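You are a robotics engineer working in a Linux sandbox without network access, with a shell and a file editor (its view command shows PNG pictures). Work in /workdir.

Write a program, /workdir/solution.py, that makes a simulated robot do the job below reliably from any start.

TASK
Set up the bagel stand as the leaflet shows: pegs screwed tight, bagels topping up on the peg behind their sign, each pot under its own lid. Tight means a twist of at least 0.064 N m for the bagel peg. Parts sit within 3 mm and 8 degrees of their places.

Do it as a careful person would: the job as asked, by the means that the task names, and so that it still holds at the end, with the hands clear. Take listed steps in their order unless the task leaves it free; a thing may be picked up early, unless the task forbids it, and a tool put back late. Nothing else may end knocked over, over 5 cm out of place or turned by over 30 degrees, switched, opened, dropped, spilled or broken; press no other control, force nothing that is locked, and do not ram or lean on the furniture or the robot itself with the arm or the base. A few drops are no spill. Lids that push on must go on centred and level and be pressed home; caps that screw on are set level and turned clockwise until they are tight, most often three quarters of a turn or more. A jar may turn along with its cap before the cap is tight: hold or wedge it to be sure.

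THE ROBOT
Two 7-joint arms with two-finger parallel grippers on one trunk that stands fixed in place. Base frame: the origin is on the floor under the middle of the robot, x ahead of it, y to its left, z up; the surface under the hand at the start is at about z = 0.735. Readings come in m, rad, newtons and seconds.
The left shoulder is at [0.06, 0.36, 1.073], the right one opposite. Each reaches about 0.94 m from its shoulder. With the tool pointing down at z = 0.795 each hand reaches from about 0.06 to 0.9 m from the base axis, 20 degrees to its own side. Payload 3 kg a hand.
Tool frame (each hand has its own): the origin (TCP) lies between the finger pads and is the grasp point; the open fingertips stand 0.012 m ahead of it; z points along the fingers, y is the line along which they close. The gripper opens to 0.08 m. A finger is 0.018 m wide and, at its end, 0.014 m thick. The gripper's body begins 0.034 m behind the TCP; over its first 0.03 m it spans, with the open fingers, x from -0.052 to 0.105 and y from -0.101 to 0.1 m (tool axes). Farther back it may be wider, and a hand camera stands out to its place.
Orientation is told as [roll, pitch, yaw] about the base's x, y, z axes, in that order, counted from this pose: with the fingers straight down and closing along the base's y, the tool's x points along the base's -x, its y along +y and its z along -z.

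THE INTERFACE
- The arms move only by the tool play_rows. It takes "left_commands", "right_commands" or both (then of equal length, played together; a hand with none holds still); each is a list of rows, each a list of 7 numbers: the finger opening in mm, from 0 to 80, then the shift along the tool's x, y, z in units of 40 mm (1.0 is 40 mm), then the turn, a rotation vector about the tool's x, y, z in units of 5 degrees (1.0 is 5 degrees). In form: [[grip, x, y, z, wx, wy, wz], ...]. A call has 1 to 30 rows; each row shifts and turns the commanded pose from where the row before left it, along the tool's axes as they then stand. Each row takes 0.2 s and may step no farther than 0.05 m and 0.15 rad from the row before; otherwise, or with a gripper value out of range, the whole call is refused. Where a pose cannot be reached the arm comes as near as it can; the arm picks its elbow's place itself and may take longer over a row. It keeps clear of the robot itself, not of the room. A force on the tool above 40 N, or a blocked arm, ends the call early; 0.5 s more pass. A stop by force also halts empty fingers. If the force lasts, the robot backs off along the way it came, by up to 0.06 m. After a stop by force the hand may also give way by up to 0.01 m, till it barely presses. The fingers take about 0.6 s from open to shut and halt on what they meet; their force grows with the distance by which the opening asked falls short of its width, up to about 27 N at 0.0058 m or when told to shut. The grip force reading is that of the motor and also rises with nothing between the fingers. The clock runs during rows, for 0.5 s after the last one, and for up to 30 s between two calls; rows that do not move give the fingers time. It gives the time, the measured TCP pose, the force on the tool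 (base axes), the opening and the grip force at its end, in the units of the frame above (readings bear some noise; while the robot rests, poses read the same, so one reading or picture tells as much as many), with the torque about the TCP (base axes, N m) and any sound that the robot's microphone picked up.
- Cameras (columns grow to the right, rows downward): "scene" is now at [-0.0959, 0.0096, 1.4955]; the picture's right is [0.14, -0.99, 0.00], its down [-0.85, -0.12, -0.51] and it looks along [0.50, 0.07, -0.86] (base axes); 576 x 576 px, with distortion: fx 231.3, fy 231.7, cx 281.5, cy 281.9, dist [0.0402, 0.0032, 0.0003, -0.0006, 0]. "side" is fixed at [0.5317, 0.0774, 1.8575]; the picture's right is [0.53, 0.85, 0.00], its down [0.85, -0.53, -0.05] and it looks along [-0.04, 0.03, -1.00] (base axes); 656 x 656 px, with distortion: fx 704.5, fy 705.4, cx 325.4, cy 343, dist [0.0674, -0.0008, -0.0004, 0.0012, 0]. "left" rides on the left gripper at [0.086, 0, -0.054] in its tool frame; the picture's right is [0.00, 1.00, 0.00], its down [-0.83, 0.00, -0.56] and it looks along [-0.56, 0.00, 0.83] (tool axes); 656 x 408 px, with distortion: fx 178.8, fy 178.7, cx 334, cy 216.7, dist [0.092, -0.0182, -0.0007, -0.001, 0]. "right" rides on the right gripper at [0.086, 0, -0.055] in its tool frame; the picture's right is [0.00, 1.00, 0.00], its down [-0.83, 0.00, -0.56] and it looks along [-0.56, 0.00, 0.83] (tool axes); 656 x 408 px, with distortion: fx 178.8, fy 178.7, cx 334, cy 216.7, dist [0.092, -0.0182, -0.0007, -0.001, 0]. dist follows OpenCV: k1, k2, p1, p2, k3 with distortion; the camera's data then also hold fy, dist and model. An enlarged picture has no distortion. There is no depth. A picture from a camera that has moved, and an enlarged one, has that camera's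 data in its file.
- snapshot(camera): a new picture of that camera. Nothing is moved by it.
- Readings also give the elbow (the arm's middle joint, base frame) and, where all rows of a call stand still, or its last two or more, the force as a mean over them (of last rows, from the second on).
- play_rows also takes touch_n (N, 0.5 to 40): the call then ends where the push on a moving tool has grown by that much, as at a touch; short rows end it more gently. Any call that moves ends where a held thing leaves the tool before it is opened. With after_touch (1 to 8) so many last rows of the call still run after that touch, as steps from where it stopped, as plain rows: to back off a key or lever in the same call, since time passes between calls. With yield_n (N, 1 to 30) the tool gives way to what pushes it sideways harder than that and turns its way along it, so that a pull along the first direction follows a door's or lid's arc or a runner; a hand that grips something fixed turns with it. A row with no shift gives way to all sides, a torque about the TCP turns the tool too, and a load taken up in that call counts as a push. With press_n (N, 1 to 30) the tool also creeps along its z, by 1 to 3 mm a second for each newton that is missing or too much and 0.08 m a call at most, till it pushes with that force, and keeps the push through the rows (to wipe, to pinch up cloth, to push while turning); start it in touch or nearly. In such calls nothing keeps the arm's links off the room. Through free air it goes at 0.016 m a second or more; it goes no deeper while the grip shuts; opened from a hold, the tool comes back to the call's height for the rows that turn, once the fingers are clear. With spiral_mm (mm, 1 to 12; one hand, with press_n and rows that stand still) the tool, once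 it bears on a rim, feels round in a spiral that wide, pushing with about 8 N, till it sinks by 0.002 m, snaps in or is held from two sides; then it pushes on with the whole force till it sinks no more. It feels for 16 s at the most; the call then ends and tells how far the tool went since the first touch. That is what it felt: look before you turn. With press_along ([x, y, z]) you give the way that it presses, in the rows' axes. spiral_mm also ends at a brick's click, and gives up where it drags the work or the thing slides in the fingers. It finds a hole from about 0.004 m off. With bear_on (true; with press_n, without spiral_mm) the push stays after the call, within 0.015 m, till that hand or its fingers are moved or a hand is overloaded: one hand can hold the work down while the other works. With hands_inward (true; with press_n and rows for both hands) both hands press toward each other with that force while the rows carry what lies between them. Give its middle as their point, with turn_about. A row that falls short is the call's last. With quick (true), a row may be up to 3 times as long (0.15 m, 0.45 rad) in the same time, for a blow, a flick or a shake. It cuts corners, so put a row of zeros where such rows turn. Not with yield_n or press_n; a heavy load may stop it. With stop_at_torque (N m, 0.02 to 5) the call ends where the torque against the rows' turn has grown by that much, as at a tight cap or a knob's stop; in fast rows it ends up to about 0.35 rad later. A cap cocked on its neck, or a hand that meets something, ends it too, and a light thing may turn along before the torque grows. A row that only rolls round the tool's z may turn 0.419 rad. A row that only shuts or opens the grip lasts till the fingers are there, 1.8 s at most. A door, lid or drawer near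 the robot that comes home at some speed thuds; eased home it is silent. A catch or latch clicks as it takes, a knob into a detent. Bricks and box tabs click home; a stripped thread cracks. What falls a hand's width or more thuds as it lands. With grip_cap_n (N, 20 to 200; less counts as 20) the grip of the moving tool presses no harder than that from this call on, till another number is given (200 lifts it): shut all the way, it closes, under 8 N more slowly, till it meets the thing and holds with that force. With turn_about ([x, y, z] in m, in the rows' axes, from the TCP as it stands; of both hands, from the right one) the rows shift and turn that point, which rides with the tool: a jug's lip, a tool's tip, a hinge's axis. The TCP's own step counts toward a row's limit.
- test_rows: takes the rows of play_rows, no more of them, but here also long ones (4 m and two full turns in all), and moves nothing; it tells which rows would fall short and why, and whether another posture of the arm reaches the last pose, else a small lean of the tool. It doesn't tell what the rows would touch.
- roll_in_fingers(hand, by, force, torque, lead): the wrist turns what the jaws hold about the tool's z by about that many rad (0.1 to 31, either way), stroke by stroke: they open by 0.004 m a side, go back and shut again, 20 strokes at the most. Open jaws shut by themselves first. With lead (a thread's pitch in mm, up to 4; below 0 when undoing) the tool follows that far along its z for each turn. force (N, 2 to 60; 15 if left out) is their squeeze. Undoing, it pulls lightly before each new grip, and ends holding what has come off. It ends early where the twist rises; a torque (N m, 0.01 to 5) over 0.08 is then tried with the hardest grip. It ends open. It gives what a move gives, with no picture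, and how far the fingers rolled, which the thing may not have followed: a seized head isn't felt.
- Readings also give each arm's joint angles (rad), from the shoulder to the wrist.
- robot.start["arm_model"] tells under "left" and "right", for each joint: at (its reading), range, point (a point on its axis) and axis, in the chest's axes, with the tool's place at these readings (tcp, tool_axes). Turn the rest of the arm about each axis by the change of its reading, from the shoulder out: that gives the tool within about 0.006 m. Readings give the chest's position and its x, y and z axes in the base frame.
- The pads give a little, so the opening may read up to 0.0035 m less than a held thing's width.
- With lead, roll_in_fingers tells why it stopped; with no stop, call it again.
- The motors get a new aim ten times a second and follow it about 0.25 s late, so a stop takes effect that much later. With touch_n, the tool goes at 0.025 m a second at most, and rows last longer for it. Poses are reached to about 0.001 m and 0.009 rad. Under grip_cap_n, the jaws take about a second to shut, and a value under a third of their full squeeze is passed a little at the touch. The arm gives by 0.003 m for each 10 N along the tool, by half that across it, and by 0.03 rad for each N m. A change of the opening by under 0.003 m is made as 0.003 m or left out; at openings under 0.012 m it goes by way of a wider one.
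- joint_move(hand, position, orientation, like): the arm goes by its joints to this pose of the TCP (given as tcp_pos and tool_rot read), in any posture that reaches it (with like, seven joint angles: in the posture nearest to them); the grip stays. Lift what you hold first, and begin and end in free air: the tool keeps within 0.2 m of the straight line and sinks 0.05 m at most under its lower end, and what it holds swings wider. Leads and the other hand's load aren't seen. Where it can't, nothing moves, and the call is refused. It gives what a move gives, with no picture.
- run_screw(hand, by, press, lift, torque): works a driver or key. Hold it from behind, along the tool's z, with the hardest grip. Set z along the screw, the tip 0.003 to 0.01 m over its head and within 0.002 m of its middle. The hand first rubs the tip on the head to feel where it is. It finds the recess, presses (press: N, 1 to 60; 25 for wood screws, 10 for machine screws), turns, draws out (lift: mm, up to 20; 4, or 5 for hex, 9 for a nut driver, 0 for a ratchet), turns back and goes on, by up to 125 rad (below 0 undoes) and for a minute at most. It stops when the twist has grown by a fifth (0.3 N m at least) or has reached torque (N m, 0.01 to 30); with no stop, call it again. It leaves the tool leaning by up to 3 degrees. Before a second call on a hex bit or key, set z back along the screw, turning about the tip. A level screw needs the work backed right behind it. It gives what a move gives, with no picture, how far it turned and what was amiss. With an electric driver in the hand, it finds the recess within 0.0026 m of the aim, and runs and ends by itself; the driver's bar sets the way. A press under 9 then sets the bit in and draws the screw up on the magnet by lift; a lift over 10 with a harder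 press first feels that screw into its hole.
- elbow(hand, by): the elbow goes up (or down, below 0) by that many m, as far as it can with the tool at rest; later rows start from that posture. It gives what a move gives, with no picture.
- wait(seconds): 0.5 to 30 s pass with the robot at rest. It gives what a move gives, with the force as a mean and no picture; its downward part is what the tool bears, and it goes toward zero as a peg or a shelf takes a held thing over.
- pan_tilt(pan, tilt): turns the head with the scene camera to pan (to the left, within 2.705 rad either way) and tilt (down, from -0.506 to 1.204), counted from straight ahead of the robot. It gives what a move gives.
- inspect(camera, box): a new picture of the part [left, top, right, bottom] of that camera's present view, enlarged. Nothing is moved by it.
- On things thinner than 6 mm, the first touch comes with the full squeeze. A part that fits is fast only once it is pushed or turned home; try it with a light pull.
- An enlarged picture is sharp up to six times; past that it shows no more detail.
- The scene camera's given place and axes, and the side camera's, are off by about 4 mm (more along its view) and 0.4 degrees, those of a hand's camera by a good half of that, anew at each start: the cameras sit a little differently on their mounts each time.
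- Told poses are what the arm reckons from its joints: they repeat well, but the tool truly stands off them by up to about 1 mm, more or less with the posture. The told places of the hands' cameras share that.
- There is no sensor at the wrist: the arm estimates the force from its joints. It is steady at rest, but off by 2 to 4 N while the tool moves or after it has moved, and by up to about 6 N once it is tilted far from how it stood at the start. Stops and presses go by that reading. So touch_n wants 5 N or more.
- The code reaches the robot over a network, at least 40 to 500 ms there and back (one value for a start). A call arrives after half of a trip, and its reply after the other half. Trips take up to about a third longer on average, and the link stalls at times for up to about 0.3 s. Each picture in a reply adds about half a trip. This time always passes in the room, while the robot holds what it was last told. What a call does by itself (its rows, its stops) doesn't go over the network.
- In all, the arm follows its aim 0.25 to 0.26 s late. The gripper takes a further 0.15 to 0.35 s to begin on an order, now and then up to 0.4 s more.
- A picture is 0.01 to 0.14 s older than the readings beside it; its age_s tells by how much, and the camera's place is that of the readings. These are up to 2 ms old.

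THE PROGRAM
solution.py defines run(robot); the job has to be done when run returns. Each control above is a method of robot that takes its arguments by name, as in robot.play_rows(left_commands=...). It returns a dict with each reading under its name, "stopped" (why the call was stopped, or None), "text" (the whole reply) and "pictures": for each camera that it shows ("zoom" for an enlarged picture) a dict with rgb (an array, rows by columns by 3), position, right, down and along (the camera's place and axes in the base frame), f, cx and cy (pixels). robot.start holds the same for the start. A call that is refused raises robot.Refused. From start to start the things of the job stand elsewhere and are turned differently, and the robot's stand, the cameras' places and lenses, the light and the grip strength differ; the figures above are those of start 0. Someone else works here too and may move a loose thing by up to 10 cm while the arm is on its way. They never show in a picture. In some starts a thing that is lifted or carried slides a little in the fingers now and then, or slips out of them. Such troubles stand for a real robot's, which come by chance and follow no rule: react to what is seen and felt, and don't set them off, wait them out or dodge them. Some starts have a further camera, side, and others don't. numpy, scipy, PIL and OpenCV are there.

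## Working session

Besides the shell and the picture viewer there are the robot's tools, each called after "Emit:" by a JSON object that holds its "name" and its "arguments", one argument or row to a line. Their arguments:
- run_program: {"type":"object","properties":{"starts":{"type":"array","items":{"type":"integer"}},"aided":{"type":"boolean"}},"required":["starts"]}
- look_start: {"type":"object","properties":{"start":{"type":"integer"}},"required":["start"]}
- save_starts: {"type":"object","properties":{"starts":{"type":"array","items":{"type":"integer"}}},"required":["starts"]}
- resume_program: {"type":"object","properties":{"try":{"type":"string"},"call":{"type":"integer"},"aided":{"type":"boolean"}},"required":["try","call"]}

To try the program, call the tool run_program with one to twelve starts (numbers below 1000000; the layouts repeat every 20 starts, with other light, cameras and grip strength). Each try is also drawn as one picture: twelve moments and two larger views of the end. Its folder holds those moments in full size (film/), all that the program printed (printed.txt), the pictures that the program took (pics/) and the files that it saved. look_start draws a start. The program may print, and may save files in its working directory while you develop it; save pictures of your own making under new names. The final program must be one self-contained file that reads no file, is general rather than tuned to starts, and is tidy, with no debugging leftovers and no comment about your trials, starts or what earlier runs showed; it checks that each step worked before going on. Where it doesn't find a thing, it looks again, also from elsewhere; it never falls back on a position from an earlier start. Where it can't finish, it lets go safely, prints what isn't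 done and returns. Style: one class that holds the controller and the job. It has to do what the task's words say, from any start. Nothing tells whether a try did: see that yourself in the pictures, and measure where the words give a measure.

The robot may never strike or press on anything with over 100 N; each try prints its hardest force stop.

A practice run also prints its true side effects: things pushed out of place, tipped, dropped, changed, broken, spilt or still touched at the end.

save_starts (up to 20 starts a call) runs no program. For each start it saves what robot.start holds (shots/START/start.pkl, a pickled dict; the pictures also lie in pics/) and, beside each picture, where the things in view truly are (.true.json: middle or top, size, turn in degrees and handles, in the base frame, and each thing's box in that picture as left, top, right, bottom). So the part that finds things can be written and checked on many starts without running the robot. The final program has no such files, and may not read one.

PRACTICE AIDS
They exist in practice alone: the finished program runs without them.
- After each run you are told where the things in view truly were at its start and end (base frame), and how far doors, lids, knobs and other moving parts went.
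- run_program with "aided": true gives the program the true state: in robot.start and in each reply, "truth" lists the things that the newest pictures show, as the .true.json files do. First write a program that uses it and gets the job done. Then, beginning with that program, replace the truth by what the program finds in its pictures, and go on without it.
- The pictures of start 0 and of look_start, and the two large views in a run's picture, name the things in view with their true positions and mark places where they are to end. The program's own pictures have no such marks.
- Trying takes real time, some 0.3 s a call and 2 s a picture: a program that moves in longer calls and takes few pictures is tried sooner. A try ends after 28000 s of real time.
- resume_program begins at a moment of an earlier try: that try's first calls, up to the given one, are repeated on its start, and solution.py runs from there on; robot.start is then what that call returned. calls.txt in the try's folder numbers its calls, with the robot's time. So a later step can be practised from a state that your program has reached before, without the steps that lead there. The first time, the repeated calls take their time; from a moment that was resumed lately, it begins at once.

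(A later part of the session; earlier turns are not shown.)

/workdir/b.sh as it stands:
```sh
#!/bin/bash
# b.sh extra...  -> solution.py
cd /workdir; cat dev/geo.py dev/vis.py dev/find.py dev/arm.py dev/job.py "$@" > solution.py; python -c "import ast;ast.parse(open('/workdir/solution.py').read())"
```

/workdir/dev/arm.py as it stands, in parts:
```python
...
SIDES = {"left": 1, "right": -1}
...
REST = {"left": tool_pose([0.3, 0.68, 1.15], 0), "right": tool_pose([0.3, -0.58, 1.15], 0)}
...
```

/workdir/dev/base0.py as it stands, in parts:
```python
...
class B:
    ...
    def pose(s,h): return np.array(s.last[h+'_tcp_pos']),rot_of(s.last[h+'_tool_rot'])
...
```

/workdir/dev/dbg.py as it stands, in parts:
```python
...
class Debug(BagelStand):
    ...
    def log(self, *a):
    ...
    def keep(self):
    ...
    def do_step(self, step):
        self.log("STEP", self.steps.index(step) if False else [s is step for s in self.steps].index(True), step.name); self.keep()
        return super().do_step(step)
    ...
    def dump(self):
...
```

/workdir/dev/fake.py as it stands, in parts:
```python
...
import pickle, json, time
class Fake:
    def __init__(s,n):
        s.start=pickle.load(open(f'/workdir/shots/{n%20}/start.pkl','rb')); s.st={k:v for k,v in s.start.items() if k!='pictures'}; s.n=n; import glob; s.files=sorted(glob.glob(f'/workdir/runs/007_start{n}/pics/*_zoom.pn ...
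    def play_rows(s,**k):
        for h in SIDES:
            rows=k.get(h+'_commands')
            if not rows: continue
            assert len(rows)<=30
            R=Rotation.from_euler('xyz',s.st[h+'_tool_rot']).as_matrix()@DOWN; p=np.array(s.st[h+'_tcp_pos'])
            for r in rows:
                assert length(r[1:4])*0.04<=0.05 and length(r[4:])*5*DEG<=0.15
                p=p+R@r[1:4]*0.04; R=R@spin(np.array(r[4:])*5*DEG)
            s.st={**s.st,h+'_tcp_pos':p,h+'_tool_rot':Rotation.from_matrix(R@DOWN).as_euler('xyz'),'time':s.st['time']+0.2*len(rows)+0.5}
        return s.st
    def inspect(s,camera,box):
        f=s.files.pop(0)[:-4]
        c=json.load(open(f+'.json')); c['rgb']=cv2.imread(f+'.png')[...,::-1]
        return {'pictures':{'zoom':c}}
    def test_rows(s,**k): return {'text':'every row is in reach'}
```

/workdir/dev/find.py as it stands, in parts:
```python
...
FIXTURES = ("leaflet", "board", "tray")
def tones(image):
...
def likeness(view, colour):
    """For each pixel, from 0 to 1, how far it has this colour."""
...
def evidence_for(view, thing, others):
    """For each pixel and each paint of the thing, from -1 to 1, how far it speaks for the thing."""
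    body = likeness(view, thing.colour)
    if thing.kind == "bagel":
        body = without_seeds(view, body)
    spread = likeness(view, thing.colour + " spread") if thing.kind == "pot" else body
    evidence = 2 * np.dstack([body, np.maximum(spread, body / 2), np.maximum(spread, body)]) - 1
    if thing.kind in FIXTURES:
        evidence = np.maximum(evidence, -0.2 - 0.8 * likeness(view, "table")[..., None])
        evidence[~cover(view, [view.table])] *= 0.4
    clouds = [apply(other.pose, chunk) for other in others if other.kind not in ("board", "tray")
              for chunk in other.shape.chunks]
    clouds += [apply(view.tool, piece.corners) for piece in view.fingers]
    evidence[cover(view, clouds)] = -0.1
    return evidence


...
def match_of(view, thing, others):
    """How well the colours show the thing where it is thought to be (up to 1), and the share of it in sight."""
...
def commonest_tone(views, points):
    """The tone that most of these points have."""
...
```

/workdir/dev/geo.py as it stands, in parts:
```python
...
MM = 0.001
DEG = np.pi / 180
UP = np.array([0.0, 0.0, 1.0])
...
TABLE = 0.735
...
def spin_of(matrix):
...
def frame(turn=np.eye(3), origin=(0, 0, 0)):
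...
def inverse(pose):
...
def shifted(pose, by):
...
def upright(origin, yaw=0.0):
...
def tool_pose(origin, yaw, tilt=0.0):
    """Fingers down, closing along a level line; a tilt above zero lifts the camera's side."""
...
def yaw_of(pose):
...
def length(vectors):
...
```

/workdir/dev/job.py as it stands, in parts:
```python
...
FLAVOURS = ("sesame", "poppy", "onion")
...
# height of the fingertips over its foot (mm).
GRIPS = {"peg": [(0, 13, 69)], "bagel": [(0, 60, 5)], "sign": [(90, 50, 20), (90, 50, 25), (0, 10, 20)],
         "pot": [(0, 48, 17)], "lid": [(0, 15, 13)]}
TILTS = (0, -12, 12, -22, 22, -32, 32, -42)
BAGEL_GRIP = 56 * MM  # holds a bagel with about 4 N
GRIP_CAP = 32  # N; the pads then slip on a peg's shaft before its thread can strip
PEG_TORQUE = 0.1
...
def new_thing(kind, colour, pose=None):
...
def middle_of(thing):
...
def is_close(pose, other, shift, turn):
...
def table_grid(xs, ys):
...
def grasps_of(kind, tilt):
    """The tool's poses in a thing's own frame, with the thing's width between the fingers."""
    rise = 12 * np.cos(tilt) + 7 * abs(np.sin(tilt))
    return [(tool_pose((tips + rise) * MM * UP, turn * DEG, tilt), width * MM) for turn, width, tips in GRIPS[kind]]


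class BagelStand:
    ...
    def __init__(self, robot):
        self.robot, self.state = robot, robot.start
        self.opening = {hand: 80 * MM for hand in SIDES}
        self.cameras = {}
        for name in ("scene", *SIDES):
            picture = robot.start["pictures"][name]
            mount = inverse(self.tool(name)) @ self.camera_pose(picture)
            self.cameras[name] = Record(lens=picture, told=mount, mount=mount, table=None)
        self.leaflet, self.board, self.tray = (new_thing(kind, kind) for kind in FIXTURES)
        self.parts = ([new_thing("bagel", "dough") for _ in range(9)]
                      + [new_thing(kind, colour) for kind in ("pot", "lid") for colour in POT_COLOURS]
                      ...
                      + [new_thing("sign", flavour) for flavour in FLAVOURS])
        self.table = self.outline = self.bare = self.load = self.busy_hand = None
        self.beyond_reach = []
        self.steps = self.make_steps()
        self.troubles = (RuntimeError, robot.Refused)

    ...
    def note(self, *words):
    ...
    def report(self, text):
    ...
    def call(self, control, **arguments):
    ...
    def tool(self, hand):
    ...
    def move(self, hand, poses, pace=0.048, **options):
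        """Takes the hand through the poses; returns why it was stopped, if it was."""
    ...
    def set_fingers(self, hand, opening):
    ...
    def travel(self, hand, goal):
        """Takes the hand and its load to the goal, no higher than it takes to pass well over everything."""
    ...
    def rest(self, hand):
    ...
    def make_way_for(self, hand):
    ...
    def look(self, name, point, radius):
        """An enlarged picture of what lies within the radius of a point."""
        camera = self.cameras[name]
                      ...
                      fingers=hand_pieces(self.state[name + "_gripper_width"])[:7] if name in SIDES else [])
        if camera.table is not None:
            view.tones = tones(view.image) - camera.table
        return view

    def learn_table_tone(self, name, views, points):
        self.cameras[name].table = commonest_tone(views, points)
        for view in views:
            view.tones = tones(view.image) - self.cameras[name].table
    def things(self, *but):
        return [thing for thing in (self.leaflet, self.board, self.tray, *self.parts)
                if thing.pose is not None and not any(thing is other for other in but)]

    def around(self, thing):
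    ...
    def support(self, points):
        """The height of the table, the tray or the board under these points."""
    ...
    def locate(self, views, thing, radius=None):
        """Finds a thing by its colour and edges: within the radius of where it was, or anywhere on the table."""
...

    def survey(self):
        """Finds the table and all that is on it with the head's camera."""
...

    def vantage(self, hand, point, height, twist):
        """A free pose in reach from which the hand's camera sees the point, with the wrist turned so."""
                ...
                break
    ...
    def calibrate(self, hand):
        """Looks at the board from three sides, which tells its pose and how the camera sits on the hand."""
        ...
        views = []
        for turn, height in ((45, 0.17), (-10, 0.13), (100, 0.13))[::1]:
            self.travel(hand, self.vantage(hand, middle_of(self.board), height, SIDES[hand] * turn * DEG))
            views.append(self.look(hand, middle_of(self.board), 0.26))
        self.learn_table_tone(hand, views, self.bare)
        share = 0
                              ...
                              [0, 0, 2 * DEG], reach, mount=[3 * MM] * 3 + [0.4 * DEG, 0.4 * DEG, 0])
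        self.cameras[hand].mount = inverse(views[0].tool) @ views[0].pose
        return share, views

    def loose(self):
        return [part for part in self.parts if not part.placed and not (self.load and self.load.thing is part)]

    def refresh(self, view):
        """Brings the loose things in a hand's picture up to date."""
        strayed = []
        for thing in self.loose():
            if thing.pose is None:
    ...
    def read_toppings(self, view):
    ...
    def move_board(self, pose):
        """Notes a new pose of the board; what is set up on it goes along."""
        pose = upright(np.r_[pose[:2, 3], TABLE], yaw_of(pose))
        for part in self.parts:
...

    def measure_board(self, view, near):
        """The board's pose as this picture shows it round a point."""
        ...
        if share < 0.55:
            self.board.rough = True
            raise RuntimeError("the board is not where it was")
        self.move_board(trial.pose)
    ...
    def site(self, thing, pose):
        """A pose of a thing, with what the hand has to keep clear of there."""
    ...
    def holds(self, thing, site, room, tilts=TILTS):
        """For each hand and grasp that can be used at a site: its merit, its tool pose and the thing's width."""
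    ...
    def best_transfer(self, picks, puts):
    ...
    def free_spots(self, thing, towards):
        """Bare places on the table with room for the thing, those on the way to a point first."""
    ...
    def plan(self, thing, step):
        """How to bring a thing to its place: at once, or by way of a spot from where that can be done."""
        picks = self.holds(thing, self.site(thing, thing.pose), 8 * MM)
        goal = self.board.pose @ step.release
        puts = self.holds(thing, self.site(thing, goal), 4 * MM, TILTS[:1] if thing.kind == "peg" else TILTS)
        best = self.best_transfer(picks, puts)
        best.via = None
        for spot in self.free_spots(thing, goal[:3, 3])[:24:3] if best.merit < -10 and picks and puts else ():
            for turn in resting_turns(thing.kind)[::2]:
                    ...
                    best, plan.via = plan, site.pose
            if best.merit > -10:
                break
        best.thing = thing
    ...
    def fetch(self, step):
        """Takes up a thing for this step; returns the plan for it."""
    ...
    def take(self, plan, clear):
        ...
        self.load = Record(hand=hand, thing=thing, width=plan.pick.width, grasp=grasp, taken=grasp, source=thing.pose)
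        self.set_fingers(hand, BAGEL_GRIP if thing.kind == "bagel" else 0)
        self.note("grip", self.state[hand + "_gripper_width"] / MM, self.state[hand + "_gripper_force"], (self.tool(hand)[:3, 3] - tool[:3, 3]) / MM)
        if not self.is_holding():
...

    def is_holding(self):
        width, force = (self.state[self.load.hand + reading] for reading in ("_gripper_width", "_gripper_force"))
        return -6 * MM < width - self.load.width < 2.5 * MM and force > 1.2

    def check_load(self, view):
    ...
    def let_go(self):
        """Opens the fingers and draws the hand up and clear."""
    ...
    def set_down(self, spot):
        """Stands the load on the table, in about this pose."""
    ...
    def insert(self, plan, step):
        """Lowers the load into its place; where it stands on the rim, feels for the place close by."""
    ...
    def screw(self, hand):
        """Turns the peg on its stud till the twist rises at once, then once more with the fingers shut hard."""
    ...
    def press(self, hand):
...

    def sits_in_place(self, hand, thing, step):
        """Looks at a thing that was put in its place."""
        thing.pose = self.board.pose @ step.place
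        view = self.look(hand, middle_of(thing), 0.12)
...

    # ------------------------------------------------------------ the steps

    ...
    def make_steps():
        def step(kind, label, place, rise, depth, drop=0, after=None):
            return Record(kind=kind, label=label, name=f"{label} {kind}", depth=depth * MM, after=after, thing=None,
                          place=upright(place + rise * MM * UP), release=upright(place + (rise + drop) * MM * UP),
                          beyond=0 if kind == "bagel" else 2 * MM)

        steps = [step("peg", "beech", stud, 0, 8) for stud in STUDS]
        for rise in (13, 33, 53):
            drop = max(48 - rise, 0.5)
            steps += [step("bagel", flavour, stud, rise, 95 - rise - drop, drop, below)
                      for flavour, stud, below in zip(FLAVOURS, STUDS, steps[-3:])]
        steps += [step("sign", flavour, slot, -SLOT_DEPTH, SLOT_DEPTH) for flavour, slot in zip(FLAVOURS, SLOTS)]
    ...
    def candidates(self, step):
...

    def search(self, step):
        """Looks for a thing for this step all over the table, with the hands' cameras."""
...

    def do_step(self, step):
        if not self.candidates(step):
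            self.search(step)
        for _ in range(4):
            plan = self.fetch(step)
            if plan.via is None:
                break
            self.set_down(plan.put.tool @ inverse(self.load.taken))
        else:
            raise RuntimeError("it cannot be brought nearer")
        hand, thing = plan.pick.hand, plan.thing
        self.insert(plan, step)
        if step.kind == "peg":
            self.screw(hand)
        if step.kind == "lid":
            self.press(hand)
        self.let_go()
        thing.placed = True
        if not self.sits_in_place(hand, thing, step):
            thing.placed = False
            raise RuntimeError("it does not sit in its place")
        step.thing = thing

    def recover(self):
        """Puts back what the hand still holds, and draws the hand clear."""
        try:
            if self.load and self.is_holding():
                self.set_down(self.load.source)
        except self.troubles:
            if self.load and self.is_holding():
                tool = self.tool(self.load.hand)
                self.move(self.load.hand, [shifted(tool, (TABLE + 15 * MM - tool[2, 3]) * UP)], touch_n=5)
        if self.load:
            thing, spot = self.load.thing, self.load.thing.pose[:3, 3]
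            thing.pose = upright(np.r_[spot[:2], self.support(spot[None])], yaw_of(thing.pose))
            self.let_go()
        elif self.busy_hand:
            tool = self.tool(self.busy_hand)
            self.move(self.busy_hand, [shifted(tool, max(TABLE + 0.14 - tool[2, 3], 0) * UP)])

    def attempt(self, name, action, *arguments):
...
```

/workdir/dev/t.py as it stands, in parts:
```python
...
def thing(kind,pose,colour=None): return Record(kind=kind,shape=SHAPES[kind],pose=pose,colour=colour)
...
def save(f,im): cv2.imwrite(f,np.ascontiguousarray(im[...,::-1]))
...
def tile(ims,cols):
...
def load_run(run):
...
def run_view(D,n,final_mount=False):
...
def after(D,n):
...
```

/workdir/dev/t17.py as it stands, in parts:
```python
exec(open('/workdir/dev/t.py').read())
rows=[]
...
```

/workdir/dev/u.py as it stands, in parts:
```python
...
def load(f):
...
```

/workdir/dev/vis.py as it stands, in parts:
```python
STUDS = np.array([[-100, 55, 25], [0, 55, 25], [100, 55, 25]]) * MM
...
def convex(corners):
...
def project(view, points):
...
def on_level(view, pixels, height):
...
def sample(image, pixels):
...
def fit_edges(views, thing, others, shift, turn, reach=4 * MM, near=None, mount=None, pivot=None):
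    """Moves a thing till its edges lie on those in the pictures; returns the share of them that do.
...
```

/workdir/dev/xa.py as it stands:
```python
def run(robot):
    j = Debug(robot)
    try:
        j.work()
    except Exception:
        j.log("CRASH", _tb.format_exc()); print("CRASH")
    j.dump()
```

```bash
cd /workdir && grep -B3 -A1 STOPPED runs/020_start109/log.txt | cut -c1-200; grep " plan " runs/020_start109/log.txt | sed -n 7,8p | cut -c1-150; cat runs/020_start109/printed.txt | head -5; for s in 7 112; do grep -E "entry|seated|placed|pressed" runs/017_start$s/log.txt | awk '$1>490' | cut -d' ' -f3- | cut -c1-100; done
```

```text
18 t=30 locate bagel dough 0.744 0.645 [0.4243 0.5408 0.7421]
18 t=30 locate bagel dough 0.887 0.655 [0.5233 0.465 0.7421]
26 t=38 G ses 76 60.3 1.2s 59.9/0.1 1.3s 58.5/2.7 58.5/3.3 58.5/3.0
29 t=42 play_rows STOPPED stopped in row 1 (left hand): the held thing left the tool; the commanded pose is now the  
31 t=44 G ses 66 60.3 1.0s 60.3/0.1 1.4s 58.5/2.6 58.5/2.8 58.5/3.1
--
127 t=139 G ses 66 60.3 1.0s 60.7/0.0 0.8s 60.7/0.0 60.7/0.0 60.7/0.1
132 t=144 G ses 70 60.3 1.0s 60.7/0.1 0.8s 60.7/0.1 60.7/0.0 60.7/0.0
137 t=149 G ses 76 60.3 1.2s 60.7/0.1 0.8s 60.7/0.1 60.7/0.0 60.7/0.1
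139 t=152 play_rows STOPPED stopped in row 6 (left hand): the force on the tool passed its limit at 40 N (the readings 
140 t=153 G lift False 60.7/0.1 True 60.7/0.1
208 t=216 plan left -0.113 via None pick [0.3254 0.6163 0.759] 61 1.49e-12 put [0.5283 0.1745 0.8305] 70.2
240 t=247 plan left -0.0784 via None pick [0.5006 0.6396 0.759] 57.6 1.29e-11 put [0.4303 0.1943 0.8305] 57.7
entry [0 0 0] [0.1 0.1 10.1] [-0.0125 -0.0871 -0.0385]
seated True [-0.0554 -0.0292 -0.4667] [-0.6 -1.5 1.1]
placed sesame sign 1 0.624 1 [0.1284 0.5247 -0.2238] [0.267 -0.2276 -0.1619]
entry [0 0 0] [0.3 -0.2 10.6] [-0.2989 -0.1754 0.1936]
seated True [0.6 -0.1 7] [0.3 0.5 1.5]
entry [0 0 0] [-0.2 0.1 9.4] [0.1741 -0.2687 -0.0698]
seated False [0.0665 0.3789 -0.332] [-0.6 -0.8 1.5]
placed poppy sign 1 0.428 1 [0.6211 1.169 -1.069] [0.2181 -0.5344 -0.592]
entry [0 0 0] [-0 0.1 9.3] [0.178 0.1431 0.1463]
seated True [-0.2342 -0.0411 -0.2485] [-0.4 -1.5 1.4]
placed onion sign 0.956 0.183 1 [0 1.9 -1.2] [0.2938 -0.0913 -0.6231]
entry [0 0 0] [-0.4 0.4 10.8] [-0.16 0.2021 0.064]
seated True [0.5526 -0.0841 0.0389] [0.1 -1.1 2.2]
placed blue pot 0.773 0.356 1 [-0.4699 -0.4006 0.4328] [0.9953 0.2615 0.0297]
entry [0 0 0] [-0.2 0.2 9.5] [0.0559 -0.0309 0.0495]
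seated True [0.7039 -0.125 0.2208] [-0.4 -1.3 1.2]
placed green pot 0.812 0.386 1 [-0.4386 -0.4587 0.4588] [0.8924 0.5638 0.0669]
entry [0 0 0] [0.3 -0.1 9] [-0.0152 0.0254 0.0618]
seated True [0.2885 -0.7071 -0.423] [0.3 -0.8 2.2]
pressed -0.1 [-3.2 0.7 14.6]
placed blue lid 0.897 0.927 0.107 [-0.3 -1.8 0.6] [-0.0099 0.0118 0.0058]
entry [0 0 0] [0 0.1 8.6] [0.0252 0.3647 0.0684]
seated True [0.5186 -0.4026 -0.28] [-0.5 -1.3 1.2]
pressed -0.2 [-4.2 -1.1 16]
placed green lid 0.854 0.784 0.0986 [-0.1 -2 0.2] [0.0116 0.2326 0.0241]
entry [0 0 0] [0.3 0 44.5] [0.1723 0.4284 0.0306]
seated False [-0.1 -0.5 1.2] [-0.3 -1.1 0.7]
placed poppy bagel 0.648 0.866 0.305 [0.8 -0.5 1.9] [0.6645 -0.5885 0.0064]
entry [0 0 0] [-0.3 0.1 10.1] [-0.0953 0.1456 -0.056]
seated True [-0.0446 0.0826 0.157] [2.5 -0.3 2.2]
placed sesame sign 1 0.718 1 [0.4 1.2 -0.1] [0.0957 0.0005 0.0566]
entry [0 0 0] [0.1 -0.2 10.3] [0.143 -0.0409 0.161]
seated False [0.555 0.1163 -0.3161] [0.3 0 4]
placed poppy sign 0.956 0.46 1 [-0.5 1.4 -0.8] [-0.041 0.1616 -0.2741]
entry [0 0 0] [-0.8 -0.5 10] [-0.0215 -0.0072 -0.0804]
seated True [0.0888 0.2961 0.1307] [1.4 0 1.9]
placed onion sign 0.912 -0.113 0.986 [-0.2 2.4 -1.4] [-0.0474 -0.1405 0.1285]
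entry [0 0 0] [-0.2 0.4 9.8] [0.0254 0.058 0.0386]
seated True [0.4843 -0.2364 0.6704] [1.4 -0.3 1.2]
placed blue pot 0.812 0.607 1 [-0.4492 1.16 0.4556] [0.8589 -0.0796 -0.0671]
entry [0 0 0] [-0.5 0.1 10.1] [-0.2551 -0.1556 -0.0146]
seated True [-0.4829 -0.4076 0.8023] [0.3 0.7 2.1]
placed green pot 0.812 0.475 1 [0.0671 1.098 0.4967] [0.8605 0.2382 0.0377]
entry [0 0 0] [-0.3 -0 8.3] [0.205 0.1662 -0.0133]
seated True [0.204 0.1848 0.2061] [0.3 0.3 1]
pressed -0.1 [-1.6 1.2 14.5]
placed blue lid 0.853 0.953 0.112 [-0.4059 -0.6292 0.8331] [0.0337 -0.4501 -0.0689]
entry [0 0 0] [-0.5 -0.2 9] [-0.0146 -0.3703 -0.4114]
seated True [0.0868 -0.1783 0.151] [1.1 1.1 2.1]
pressed 0.1 [-1.1 0.4 12.8]
placed green lid 0.699 0.862 0.147 [-0.618 0.4578 1.135] [-2.2 -1.8 -0]
```

```bash
cd /workdir
python - <<'E'
s=open('dev/job.py').read()
def rep(a,b,n=1):
    global s
    assert s.count(a)>=1,a
    s=s.replace(a,b) if n==0 else s.replace(a,b,n)
rep('"bagel": [(0, 60, 5)]','"bagel": [(0, 60, 3)]')
rep('''TILTS = (0, -12, 12, -22, 22, -32, 32, -42)
BAGEL_GRIP = 56 * MM  # holds a bagel with about 4 N
''','''TILTS = (0, -12, 12, -22, 22, -32, 32, 38, -42)
PAST_PEG = (32, 38)  # with these tilts the hand's body goes down beside a peg
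''')
rep('''    rise = 12 * np.cos(tilt) + 7 * abs(np.sin(tilt))
    return [(tool_pose((tips + rise) * MM * UP, turn * DEG, tilt), width * MM) for turn, width, tips in GRIPS[kind]]''',
'''    rise, back = 3 * np.cos(tilt) + 7 * abs(np.sin(tilt)), frame(origin=-9 * MM * UP)
    return [(tool_pose((tips + rise) * MM * UP, turn * DEG, tilt) @ back, width * MM) for turn, width, tips in GRIPS[kind]]''')
rep('''        goal = self.board.pose @ step.release
        puts = self.holds(thing, self.site(thing, goal), 4 * MM, TILTS[:1] if thing.kind == "peg" else TILTS)
        best = self.best_transfer(picks, puts)
        best.via = None
        for spot in self.free_spots(thing, goal[:3, 3])[:24:3] if best.merit < -10 and picks and puts else ():''',
'''        goal = self.board.pose @ step.place
        puts = self.holds(thing, self.site(thing, goal), 4 * MM, step.tilts)
        best, enough = self.best_transfer(picks, puts), max((put.merit for put in puts.values()), default=-np.inf) - 10
        best.via = None
        for spot in self.free_spots(thing, goal[:3, 3])[:24:3] if best.merit < enough and picks else ():''')
rep('''            if best.merit > -10:
                break''','''            if best.merit > enough:
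                break''')
rep('''        self.set_fingers(hand, BAGEL_GRIP if thing.kind == "bagel" else 0)
''','''        if thing.kind == "bagel":
            self.cradle(hand, plan.pick.width)
        else:
            self.set_fingers(hand, 0)
''')
rep('''    def is_holding(self):
        width, force = (self.state[self.load.hand + reading] for reading in ("_gripper_width", "_gripper_force"))
        return -6 * MM < width - self.load.width < 2.5 * MM and force > 1.2
''','''    def cradle(self, hand, width):
        """Grips a soft thing lightly, in one short step from just clear of it: jaws that touch close with 20 N."""
        gap = width + 0.2 * MM
        for _ in range(6):
            self.set_fingers(hand, gap)
            touching = self.grip(hand)[1] > 0.5
            if not touching:
                self.set_fingers(hand, self.grip(hand)[0] - 3.3 * MM)
            self.note("cradle", gap / MM, touching, self.grip(hand)[0] / MM, self.grip(hand)[1])
            if not touching and self.grip(hand)[1] > 1.1:
                return
            gap += 0.5 * MM if touching else -0.7 * MM
            self.set_fingers(hand, width + 6 * MM)

    def grip(self, hand):
        return self.state[hand + "_gripper_width"], self.state[hand + "_gripper_force"]

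    def is_holding(self):
        for _ in range(3):
            width, force = self.grip(self.load.hand)
            if -7 * MM < width - self.load.width < 2.5 * MM and force > 0.45:
                return True
            self.call("wait", seconds=0.5)
        return False
''')
rep('step.release','step.place',0)
rep('''        def step(kind, label, place, rise, depth, drop=0, after=None):
            return Record(kind=kind, label=label, name=f"{label} {kind}", depth=depth * MM, after=after, thing=None,
                          place=upright(place + rise * MM * UP), release=upright(place + (rise + drop) * MM * UP),
                          beyond=0 if kind == "bagel" else 2 * MM)

        steps = [step("peg", "beech", stud, 0, 8) for stud in STUDS]
        for rise in (13, 33, 53):
            drop = max(48 - rise, 0.5)
            steps += [step("bagel", flavour, stud, rise, 95 - rise - drop, drop, below)
                      for flavour, stud, below in zip(FLAVOURS, STUDS, steps[-3:])]''',
'''        def step(kind, label, place, rise, depth, tilts=TILTS, after=None):
            return Record(kind=kind, label=label, name=f"{label} {kind}", place=upright(place + rise * MM * UP),
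                          depth=depth * MM, beyond=0 if kind == "bagel" else 2 * MM, tilts=tilts, after=after, thing=None)

        steps = [step("peg", "beech", stud, 0, 8, (0,)) for stud in STUDS]
        for rise, tilts in ((13, PAST_PEG), (33, PAST_PEG), (53, TILTS)):
            steps += [step("bagel", flavour, stud, rise, 95 - rise, tilts, below)
                      for flavour, stud, below in zip(FLAVOURS, STUDS, steps[-3:])]''')
open('dev/job.py','w').write(s)
E
./b.sh dev/dbg.py dev/xa.py
cat > dev/t8.py <<'E'
import os,sys; os.chdir('/tmp')
exec(open('/workdir/dev/fake.py').read())
for n in range(int(sys.argv[1]),int(sys.argv[2])):
    j=Debug(Fake(n)); j.survey(); t=time.time(); line=f'{n} '
    for st in j.steps:
        for k in range(3):
            c=j.candidates(st)
            if not c: line+='none '; break
            p=max((j.plan(th,st) for th in c),key=lambda p:p.merit)
            if p.merit==-np.inf: line+=f'FAIL({st.name}) '; break
            j.busy_hand=p.pick.hand
            line+=f"{st.kind[0]}{p.pick.hand[0].upper()}{-p.merit:.0f}"+(f"/{np.arcsin(-p.pick.tool[2,0])/DEG:.0f}" if p.pick.tool[2,2]>-0.999 else '')+('>' if p.via is not None else ' ')
            if p.via is None: p.thing.pose=j.board.pose@st.place; p.thing.placed=True; break
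            p.thing.pose=p.via
    print(line,round(time.time()-t),flush=True)
E
export OMP_NUM_THREADS=1; (timeout 550 python dev/t8.py 100 106 > /tmp/a.txt 2>&1 &  timeout 550 python dev/t8.py 106 112 > /tmp/b.txt 2>&1; wait); cat /tmp/a.txt /tmp/b.txt
```

```text
Traceback (most recent call last):
  File "/workdir/dev/t8.py", line 4, in <module>
    j=Debug(Fake(n)); j.survey(); t=time.time(); line=f'{n} '
  File "<string>", line 1300, in __init__
  File "<string>", line 608, in __init__
AttributeError: 'Fake' object has no attribute 'Refused'
Traceback (most recent call last):
  File "/workdir/dev/t8.py", line 4, in <module>
    j=Debug(Fake(n)); j.survey(); t=time.time(); line=f'{n} '
  File "<string>", line 1300, in __init__
  File "<string>", line 608, in __init__
AttributeError: 'Fake' object has no attribute 'Refused'
```

```bash
cd /workdir && sed -i 's/^class Fake:/class Fake:\n    Refused=ValueError/' dev/fake.py && export OMP_NUM_THREADS=1; (timeout 550 python dev/t8.py 100 106 > /tmp/a.txt 2>&1 &  timeout 550 python dev/t8.py 106 112 > /tmp/b.txt 2>&1; wait); cat /tmp/a.txt /tmp/b.txt
```

```text
100 pL1 pR1 pR0 bL9/-32 bL12/-38 bL8/-32 bL8/-32 bL8/-32 bL8/-32 bL0 bL0 bL0 sL7>sL2/12 sL3/12 sL7/12 pL0 pL1/-12 lL0 lL0  10
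101 pR5>pL1 pR5/12>pL1 pR7/12>pL1 bL9/-32 bL13/-38 bL8/-32 bL8/-32 bL8/-32 bL8/-32 bL0 bL0 bL0 sL4/12 sR4/12 sR16/32>sR3/12 pR2/12 pR1 lL1 lL0  15
102 pL1 pR1 pR1 bL9/-32 bL13/-38 bL9/-32 bL8/-32 bL10/-32 bL9/-32 bL0 bL0 bL0 sR4/12 sR4/12 sL5/12 pL1 pL1 lL0 lL0  9
103 pR5>pL1 pL12/32>pL0 pL12/32>pL0 bL8/-32 bL12/-38 bL8/-32 bL8/-32 bL8/-32 bL8/-32 bL0 bL1/12 bL0 sR4/12 sR9/32 sL8/12 pL1/-12 pL1/-12 lL0 lL0  12
104 pR5>pL1 pR1 pR4/12>pR0 bL10/-32 bL14/-38 bL8/-32 bL8/-32 bL8/-32 bL8/-32 bL0 bL0 bL0 sR10/12 sR3/12 sR4/12 pR1 pR1 lR0 lR0  8
105 pL1 pL0 pL5/12>pL0 bL8/-32 bL12/-38 bL8/-32 bL8/-32 bL8/-32 bL8/-32 bL0 bL0 bL0 sL9>sR3/12 sR3/12 sR4/12 pR0 pR0 lR0 lR0  9
106 pL2 pR4>pL1 pL5/12>pL0 bL9/-32 bL14/-38 bL8/-32 bL8/-32 bL8/-32 bL8/-32 bL0 bL0 bL0 sL4/12 sL3/12 sL13/-12>sL3/12 pL0 pL0 lL0 lL0  17
107 pR1 pR0 pR1 bL9/-32 bL13/-38 bL8/-32 bL9/-32 bL9/-32 bL8/-32 bL0 bL0 bL0 sL4/12 sR4/12 sL6/12 pL1 pL1/-12 lL0 lL0  9
108 pR1 pR0 pR0 bL10/-32 bL13/-38 bL8/-32 bL8/-32 bL8/-32 bL8/-32 bL0 bL0 bL0 sL3/12 sL3/12 sR5/12 pR1 pR1 lR0 lR0  9
109 pR1 pR0 pR0 bL9/-32 bL12/-38 bL8/-32 bL8/-32 bL9/-32 bL8/-32 bL0 bL0 bL0 sL2/12 sL3/12 sL3/12 pL0 pL0 lL0 lL0  8
110 pR5>pL1 pR2 pR12/32>pR0 bL11/-32 bL12/-38 bL8/-32 bL9/-32 bL9/-32 bL8/-32 bL0 bL0 bL0 sR6>sL3/12 sR8/12>sL3/12 sL2/12 pL1/12 pL1/-12 lL0 lL0  13
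111 pR1 pL1 pR5/12>pL1 bL8/-32 bL13/-38 bL8/-32 bL8/-32 bL9/-32 bL8/-32 bL0 bL0 bL0 sL5/12 sL5/12 sL5/12 pL1 pL2 lL0 lL0  7
```

```bash
cd /workdir && python - <<'E'
s=open('dev/job.py').read()
def rep(a,b,n=1):
    global s
    assert s.count(a)>=1,a
    s=s.replace(a,b) if n==0 else s.replace(a,b,n)
def between(a,b,new):
    global s
    i=s.index(a); j=s.index(b,i) if b else len(s)
    s=s[:i]+new+s[j:]
rep('''        self.leaflet, self.board, self.tray = (new_thing(kind, kind) for kind in FIXTURES)
''','''        self.leaflet, self.board, self.tray = self.fixtures = [new_thing(kind, kind) for kind in FIXTURES]
''')
rep('''        self.beyond_reach = []
''','''        self.beyond_reach, self.surveyed = [], False
''')
rep('''        return [thing for thing in (self.leaflet, self.board, self.tray, *self.parts)
                if thing.pose is not None and not any(thing is other for other in but)]''',
'''        return [thing for thing in self.fixtures + self.parts
                if thing.pose is not None and not any(thing is other for other in but)]''')
rep('''        if camera.table is not None:
            view.tones = tones(view.image) - camera.table
        return view

    def learn_table_tone(self, name, views, points):
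        self.cameras[name].table = commonest_tone(views, points)
''','''        if camera.table is None:
            self.learn_table_tone(name, [view])
        view.tones = tones(view.image) - camera.table
        return view

    def learn_table_tone(self, name, views):
        self.cameras[name].table = commonest_tone(views, self.bare)
''')
rep('''        self.table = self.outline = self.bare = self.load = self.busy_hand = None
''','''        self.table = self.outline = self.load = self.busy_hand = None
        self.bare = table_grid(np.linspace(0.45, 0.9, 25), np.linspace(-0.4, 0.8, 50))
''')
between('    def survey(self):','    def vantage(','''    def find_table(self, view):
        """Notes the table's outline and where it is bare."""
        green = cv2.morphologyEx((likeness(view, "table") > 0.5).astype(np.uint8), cv2.MORPH_OPEN, np.ones((3, 3)))
        outlines = cv2.findContours(green, cv2.RETR_EXTERNAL, cv2.CHAIN_APPROX_SIMPLE)[0]
        if green.mean() < 0.01:
            raise RuntimeError("the table is not to be seen")
        corners = cv2.approxPolyDP(cv2.convexHull(max(outlines, key=cv2.contourArea)), 2, True)[:, 0].astype(float)
        self.outline = view.table = on_level(view, corners, TABLE)
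        self.table = convex(np.vstack([self.outline - UP, self.outline + UP]))
        spots = self.spots(15 * MM)
        self.bare = spots[sample(cv2.erode(green, np.ones((7, 7))), project(view, spots)[None])[0] > 0]

    def survey(self):
        """Finds the table and all that is on it with the head's camera, then the board with the hands' cameras."""
        self.surveyed = False
        for hand in SIDES:
            self.move(hand, [shifted(self.tool(hand), (REST[hand][2, 3] - self.tool(hand)[2, 3]) * UP)])
            self.rest(hand)
        wide = self.look("scene", np.array([0.6, 0.17, TABLE]), 0.75)
        self.find_table(wide)
        for thing in self.fixtures + self.loose():
            thing.pose = None
        for fixture in self.fixtures:
            self.locate([wide], fixture)
        if any(fixture.pose is None for fixture in self.fixtures):
            self.search(lambda: all(fixture.pose is not None for fixture in self.fixtures), 0.32)
            for hand in SIDES:
                self.rest(hand)
        self.move_board(self.board.pose)
        views = [self.look("scene", np.array([0.58, y, TABLE]), 0.38) for y in (-0.13, 0.2, 0.52)]
        for part in self.loose():
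            if part.pose is None:
                self.locate(views, part)
        for view in views:
            self.read_toppings(view)
        for hand in SIDES:
            self.calibrate(hand)
        self.surveyed = True

    def search(self, found, height):
        """Looks all over the table with the hands' cameras till something is found."""
        points = self.spots(0.2)
        if self.tray.pose is not None:
            points = np.vstack([middle_of(self.tray), points])
        for point in points:
            hand = "left" if point[1] > 0.1 else "right"
            self.make_way_for(hand)
            self.travel(hand, self.vantage(hand, point, height, SIDES[hand] * 45 * DEG))
            view = self.look(hand, point, 1.3 * height)
            self.refresh(view)
            self.read_toppings(view)
            if found():
                return
        raise RuntimeError("it is nowhere to be seen")

''')
rep('((45, 0.17), (-10, 0.13), (100, 0.13))[::1]','((45, 0.17), (-10, 0.13), (100, 0.13))')
rep('self.learn_table_tone(hand, views, self.bare)','self.learn_table_tone(hand, views)')
rep('''        self.cameras[hand].mount = inverse(views[0].tool) @ views[0].pose
        return share, views
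''','''        self.note("calibrated", hand, float(share))
        if share < 0.55:
            raise RuntimeError("the board is not as it seemed")
        self.cameras[hand].mount = inverse(views[0].tool) @ views[0].pose
        self.move_board(self.board.pose)
''')
rep('''        strayed = []
        for thing in self.loose():''','''        strayed = [fixture for fixture in self.fixtures if fixture.pose is None]
        for thing in self.loose():''')
between('''        pose = upright(np.r_[pose[:2, 3], TABLE], yaw_of(pose))''','    def measure_board(','''        self.board.pose = upright(np.r_[pose[:2, 3], TABLE], yaw_of(pose))
        for step in self.steps:
            if step.thing:
                step.thing.pose = self.board.pose @ step.place

''')
rep('''            self.board.rough = True
''','''            self.surveyed = False
''')
rep('''        return [part for part in self.parts if not part.placed and not (self.load and self.load.thing is part)]''',
    '''        return [part for part in self.parts if not part.placed and not (self.load and self.load.thing is part)]''')
between('    def sits_in_place(','    # ------------------------------------------------------------ the steps','''    def confirm(self, hand, thing, step):
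        """Looks at a thing that should be in its place now; if it is, the step is done."""
        thing.pose = self.board.pose @ step.place
        view = self.look(hand, middle_of(thing), 0.12)
        thing.pose = goal = self.measure_board(view, middle_of(thing)) @ step.place
        share = fit_edges([view], thing, self.around(thing), [2 * MM, 2 * MM, 3 * MM], [2 * DEG] * 3, 6 * MM)
        offset = inverse(goal) @ thing.pose
        self.note("placed", step.name, float(share), *map(float, match_of(view, thing, self.things(thing))), offset[:3, 3] / MM, spin_of(offset[:3, :3]) / DEG)
        if share < (0.3 if thing.kind == "bagel" else 0.5) or not is_close(thing.pose, goal, 5 * MM, 6 * DEG):
            thing.rough = True
            raise RuntimeError("it does not sit in its place")
        thing.pose, thing.placed, step.thing = goal, True, thing

''')
rep('tilts=tilts, after=after, thing=None)','tilts=tilts, after=after,\n                          thing=None, tries=0)')
between('''    def search(self, step):''',None,'''    def do_step(self, step):
        if not self.candidates(step):
            self.search(lambda: self.candidates(step), 0.2)
        for _ in range(4):
            plan = self.fetch(step)
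            if plan.via is None:
                break
            self.set_down(plan.put.tool @ inverse(self.load.taken))
        else:
            raise RuntimeError("it cannot be brought nearer")
        hand = plan.pick.hand
        self.insert(plan, step)
        if step.kind == "peg":
            self.screw(hand)
        if step.kind == "lid":
            self.press(hand)
        self.let_go()
        self.confirm(hand, plan.thing, step)

    def put_back(self):
        """Stands the load where it came from, or else lowers it where it is."""
        try:
            self.set_down(self.load.source)
        except self.troubles:
            if self.load and self.is_holding():
                tool = self.tool(self.load.hand)
                self.move(self.load.hand, [shifted(tool, (TABLE + 15 * MM - tool[2, 3]) * UP)], touch_n=5)

    def recover(self, step):
        """Puts back what the hand still holds, sees whether what it lost fell into place, and draws it clear."""
        if self.load and self.is_holding():
            self.put_back()
        if self.load:
            hand, thing, spot = self.load.hand, self.load.thing, self.load.thing.pose[:3, 3]
            thing.pose = upright(np.r_[spot[:2], self.support(spot[None])], yaw_of(thing.pose))
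            self.let_go()
            if step.kind != "peg" and length(spot[:2] - (self.board.pose @ step.place)[:2, 3]) < 15 * MM:
                self.confirm(hand, thing, step)
        elif self.busy_hand:
            tool = self.tool(self.busy_hand)
            self.move(self.busy_hand, [shifted(tool, max(TABLE + 0.14 - tool[2, 3], 0) * UP)])

    def succeeds(self, name, action, *arguments):
        try:
            action(*arguments)
            return True
        except self.troubles as trouble:
            self.report(f"{name}: {trouble}")
            return False

    def next_step(self):
        return next((step for step in self.steps
                     if not step.thing and step.tries < 7 and (step.after is None or step.after.thing)), None)

    def work(self):
        while step := self.next_step():
            if not self.surveyed and not any(self.succeeds("survey", self.survey) for _ in range(3)):
                break
            step.tries += 1
            if not self.succeeds(step.name, self.do_step, step):
                self.succeeds(step.name, self.recover, step)
                self.surveyed &= step.tries != 4
        for hand in SIDES:
            self.succeeds("hands clear", self.rest, hand)
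        missing = [step.name for step in self.steps if not step.thing]
        self.report("not done: " + ", ".join(missing) if missing else "the bagel stand is set up")
''')
open('dev/job.py','w').write(s)
s=open('dev/dbg.py').read()
s=s.replace('self.log("STEP", self.steps.index(step) if False else [s is step for s in self.steps].index(True), step.name); self.keep()','self.log("STEP", [s is step for s in self.steps].index(True), step.name); self.keep()')
open('dev/dbg.py','w').write(s)
E
grep -n "rough" dev/job.py | head -20; ./b.sh dev/dbg.py dev/xa.py; cat > dev/t2.py <<'E'
import os; os.chdir('/tmp')
exec(open('/workdir/dev/fake.py').read())
Debug.calibrate=lambda s,h:None
for n in range(100,112,4):
    j=Debug(Fake(n)); t=time.time(); j.survey()
    print(n,round(time.time()-t,1),[t.kind+t.colour for t in j.fixtures+j.parts if t.pose is None],''.join(sorted(str(b.flavour)[0] for b in j.parts[:9])))
E
python dev/t2.py; sed -i 's/^for n in range(int/Debug.calibrate=lambda s,h:None\nfor n in range(int/' dev/t8.py
```

```text
23:    return Record(kind=kind, shape=SHAPES[kind], colour=colour, pose=pose, flavour=None, rough=True, placed=False)
100:        """Takes the hand through the poses; returns why it was stopped, if it was."""
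256:        thing.pose, thing.rough = pose, not view.fingers
356:            if sight > 0.6 and (thing.rough or match < 0.5) and not self.locate([view], thing, 0.02):
679:            thing.rough = True
714:            raise RuntimeError("it cannot be brought nearer")
100 5.0 [] ooopppsss
104 5.3 [] ooopppsss
108 4.4 [] ooopppsss
```

```bash
cd /workdir && cat > dev/x9.py <<'E'
def run(robot):
    j = Debug(robot, "017_start113/state_128.pkl")
    old = j.steps; j.steps = j.make_steps()[:9]; j.surveyed = True; j.fixtures = [j.leaflet, j.board, j.tray]; j.reports = 5
    for a, b in zip(j.steps[:3], old): a.thing = b.thing
    try:
        j.work()
    except Exception:
        j.log("CRASH", _tb.format_exc()); print("CRASH")
    j.dump()
E
./b.sh dev/dbg.py dev/x9.py
```

```text
(no output)
```

Emit:
{"name": "resume_program", "arguments": {
  "try": "017_start113",
  "call": 128
}}

```text
start 113: the program ran to its end; ended at 736 s after 156 calls; force stops 0; side effects: none; picture: runs/021_start113/film.png
truly, at the start (base frame, m): bagel board middle [0.599, 0.226, 0.751], turned 170.0 degrees; sesame bagel middle [0.612, 0.532, 0.752], turned -88.0 degrees; sesame bagel middle [0.521, 0.617, 0.752], turned -18.0 degrees; sesame bagel middle [0.703, 0.447, 0.752], turned 52.0 degrees; sesame sign middle [0.732, 0.045, 0.752], turned -81.0 degrees; poppy bagel middle [0.697, 0.622, 0.752], turned -63.0 degrees; poppy bagel middle [0.524, 0.529, 0.752], turned 7.0 degrees; poppy bagel middle [0.615, 0.444, 0.752], turned 77.0 degrees; poppy sign middle [0.704, -0.175, 0.752], turned -135.0 degrees; onion bagel middle [0.527, 0.441, 0.752], turned -38.0 degrees; onion bagel middle [0.609, 0.62, 0.752], turned 32.0 degrees; onion bagel middle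 [0.7, 0.534, 0.752], turned 102.0 degrees; onion sign middle [0.632, 0.024, 0.752], turned -96.0 degrees; blue spread pot middle [0.544, -0.051, 0.752], turned -97.0 degrees; blue pot lid middle [0.46, 0.036, 0.748], turned -66.0 degrees; green spread pot middle [0.58, 0.027, 0.752], turned -81.0 degrees
truly, at the end (base frame, m): bagel board middle [0.598, 0.226, 0.751], turned 169.0 degrees; sesame bagel middle [0.611, 0.532, 0.752], turned -89.0 degrees; sesame bagel middle [0.521, 0.617, 0.752], turned -18.0 degrees; sesame bagel middle [0.685, 0.155, 0.782], turned 26.0 degrees; sesame sign middle [0.732, 0.045, 0.752], turned -81.0 degrees; poppy bagel middle [0.697, 0.622, 0.752], turned -63.0 degrees; poppy bagel middle [0.524, 0.529, 0.752], turned 7.0 degrees; poppy bagel middle [0.589, 0.173, 0.782], turned 21.0 degrees; poppy sign middle [0.704, -0.175, 0.752], turned -135.0 degrees; onion bagel middle [0.528, 0.441, 0.752], turned -38.0 degrees; onion bagel middle [0.609, 0.62, 0.752], turned 32.0 degrees; onion bagel middle [0.7, 0.534, 0.752], turned 102.0 degrees; onion sign middle [0.632, 0.024, 0.752], turned -96.0 degrees; blue spread pot middle [0.544, -0.051, 0.752], turned -97.0 degrees; blue pot lid middle [0.46, 0.036, 0.748], turned -66.0 degrees; green spread pot middle [0.58, 0.027, 0.752], turned -81.0 degrees
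CRASH
```

```bash
cd /workdir; grep -vE "locate| board " runs/021_start113/log.txt | cut -d' ' -f1,3- | cut -c1-125 | grep -v " plan " | head -70
```

```text
128 STEP 3 sesame bagel
141 cradle 60.2 False 56.4 3.9
141 grip 56.4 3.9 [-0.5116 0.2738 -0.1107]
143 load 0.714 0.729 0.835 [3.8 -0.2 4.3] [-0 -28.4 -0.1]
143 REPORT sesame bagel: it slid in the fingers
145 load 0.829 0.741 0.762 [3.8 -0.3 4.3] [-0.2 -28.5 -0.5]
146 play_rows STOPPED stopped in row 2 (left hand): the force on the tool changed by as much as was asked; the c 
149 STEP 3 sesame bagel
160 play_rows STOPPED stopped in row 1 (left hand): the held thing left the tool; the commanded pose is now the  
160 cradle 60.2 False 52.7 21.1
160 grip 52.7 21.1 [0.3391 0.0623 -0.2428]
163 REPORT sesame bagel: the fingers missed it
168 STEP 3 sesame bagel
179 cradle 60.2 False 56.8 0.4
182 cradle 59.5 False 56.8 0.2
185 cradle 58.8 False 54.7 4.8
185 grip 54.7 4.8 [-0.2019 -0.333 0.2222]
187 load 0.39 0.611 0.792 [0.7 0.5 3.8] [-0.1 -19.9 0]
187 REPORT sesame bagel: it slid in the fingers
189 load 0.684 0.309 0.793 [0.8 0.6 3.7] [-0.2 -19.8 0.1]
193 STEP 3 sesame bagel
204 cradle 60.2 False 56.8 0.1
207 cradle 59.5 False 56.8 0.2
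210 cradle 58.8 False 54.7 4.7
210 grip 54.7 4.7 [-0.0201 -0.2565 -0.2859]
212 load 0.537 0.242 0.672 [-0.6749 0.3645 0.7841] [-1.9 -1.7 -0.2]
214 load 0.512 0.485 0.553 [-1.2 0.3 1.2] [-1.6 -3.1 -0.1]
216 load 0.61 0.295 0.579 [-1.5 0.3 1.5] [-1.3 -3.8 0.1]
218 entry [0 0 0] [0.3 0.3 84.4] [-0.0536 0.3133 0.0412]
219 seated False [-0.607 -0.6598 0.4638] [0.1 -0.5 -0.3]
222 placed sesame bagel 0.667 0.944 0.547 [2.2 -1.3 -3.1] [0.0091 -0.3963 0.0106]
222 STEP 4 poppy bagel
232 cradle 60.2 True 59.8 1.1
235 play_rows STOPPED stopped in row 1 (left hand): the held thing left the tool; the commanded pose is now the  
235 cradle 60.7 False 53.7 22.2
235 grip 53.7 22.2 [-0.6324 -0.2082 -0.6143]
240 REPORT poppy bagel: it slipped out of the fingers
245 STEP 4 poppy bagel
256 cradle 60.2 False 55.1 7.4
256 grip 55.1 7.4 [-0.6217 -0.1579 0.5483]
258 load 0.561 0.413 0.823 [-0.2615 0.2662 0.0303] [-0.8 -1.8 0.2]
260 load 0.561 0.475 0.773 [-0.6444 0.3681 0.2347] [-1 -2.6 0.4]
262 load 0.575 0.495 0.802 [-0.769 0.3858 0.3426] [-0.6 -2.7 0.8]
264 entry [0 0 0] [-0 0.2 85.6] [-0.0109 0.1058 0.172]
265 seated False [0.8722 -0.5319 -0.2651] [-0.3 0.2 -0.5]
268 placed poppy bagel 0.767 0.97 0.536 [-0.3 -1.2 -1.8] [-0.1881 -0.0702 0.0031]
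268 STEP 5 onion bagel
279 play_rows STOPPED stopped in row 1 (left hand): the held thing left the tool; the commanded pose is now the  
279 cradle 60.2 False 54.7 3.2
279 grip 54.7 3.2 [0.0814 -0.1346 0.1942]
284 REPORT onion bagel: it slipped out of the fingers
284 CRASH Traceback (most recent call last):
 File "solution.py", line 1283, in succeeds
   action(*arguments)
   ~~~~~~^^^^^^^^^^^^
 File "solution.py", line 1346, in do_step
   return super().do_step(step)
          ~~~~~~~~~~~~~~~^^^^^^
 File "solution.py", line 1243, in do_step
 File "solution.py", line 1064, in fetch
   if plan.pick.hand == hand and is_close(plan.pick.tool, tool, 15 * MM, 20 * DEG) and self.take(plan, clear):
                                                                                       ~~~~~~~~~^^^^^^^^^^^^^
 File "solution.py", line 1091, in take
   self.check_load(self.look(hand, middle_of(thing), 0.085))
   ~~~~~~~~~~~~~~~^^^^^^^^^^^^^^^^^^^^^^^^^^^^^^^^^^^^^^^^^^
 File "solution.py", line 1122, in check_load
   raise RuntimeError("it slipped out of the fingers")
RuntimeError: slipped out of the fingers

During of the above exception, another exception occurred:
```

```bash
cd /workdir && python - <<'E'
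exec(open('/workdir/dev/t.py').read())
D=load_run('runs/021_start113'); print(sorted(D['looks']))
ims=[]
for n in (138,143,187,212,216,222):
    n=min(D['looks'],key=lambda k:abs(k-n))
    v=run_view(D,n); im=v.rgb.copy(); cv2.putText(im,str(n),(5,25),0,0.8,(255,255,0),2); ims.append(cv2.resize(im,None,fx=.85,fy=.85,interpolation=cv2.INTER_AREA))
save('v/a.png',tile(ims,3))
E
awk '$1>=138 && $1<=163' runs/021_start113/calls.txt | tr '\n' ';'
```

```text
[134, 138, 143, 145, 153, 157, 172, 176, 187, 189, 197, 201, 212, 214, 216, 222, 226, 230, 237, 249, 253, 258, 260, 262, 268, 272, 276, 281]
138 534.3 s inspect;139 536.4 s play_rows;140 538.0 s play_rows;141 539.6 s play_rows;142 540.8 s play_rows;143 541.2 s inspect;144 542.8 s play_rows;145 543.2 s inspect;146 545.9 s play_rows;147 547.3 s play_rows;148 548.6 s play_rows;149 550.1 s play_rows;150 551.0 s test_rows;151 551.5 s test_rows;152 554.1 s play_rows;153 554.5 s inspect;154 556.2 s test_rows;155 556.6 s test_rows;156 558.7 s play_rows;157 559.1 s inspect;158 561.3 s play_rows;159 562.9 s play_rows;160 564.7 s play_rows;161 566.1 s wait;162 567.5 s wait;163 569.0 s wait;
numpy/_core/fromnumeric.py:3860: RuntimeWarning: Mean of empty slice.
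  return _methods._mean(a, axis=axis, dtype=dtype,
numpy/_core/_methods.py:136: RuntimeWarning: invalid value encountered in divide
  ret = um.true_divide(
```

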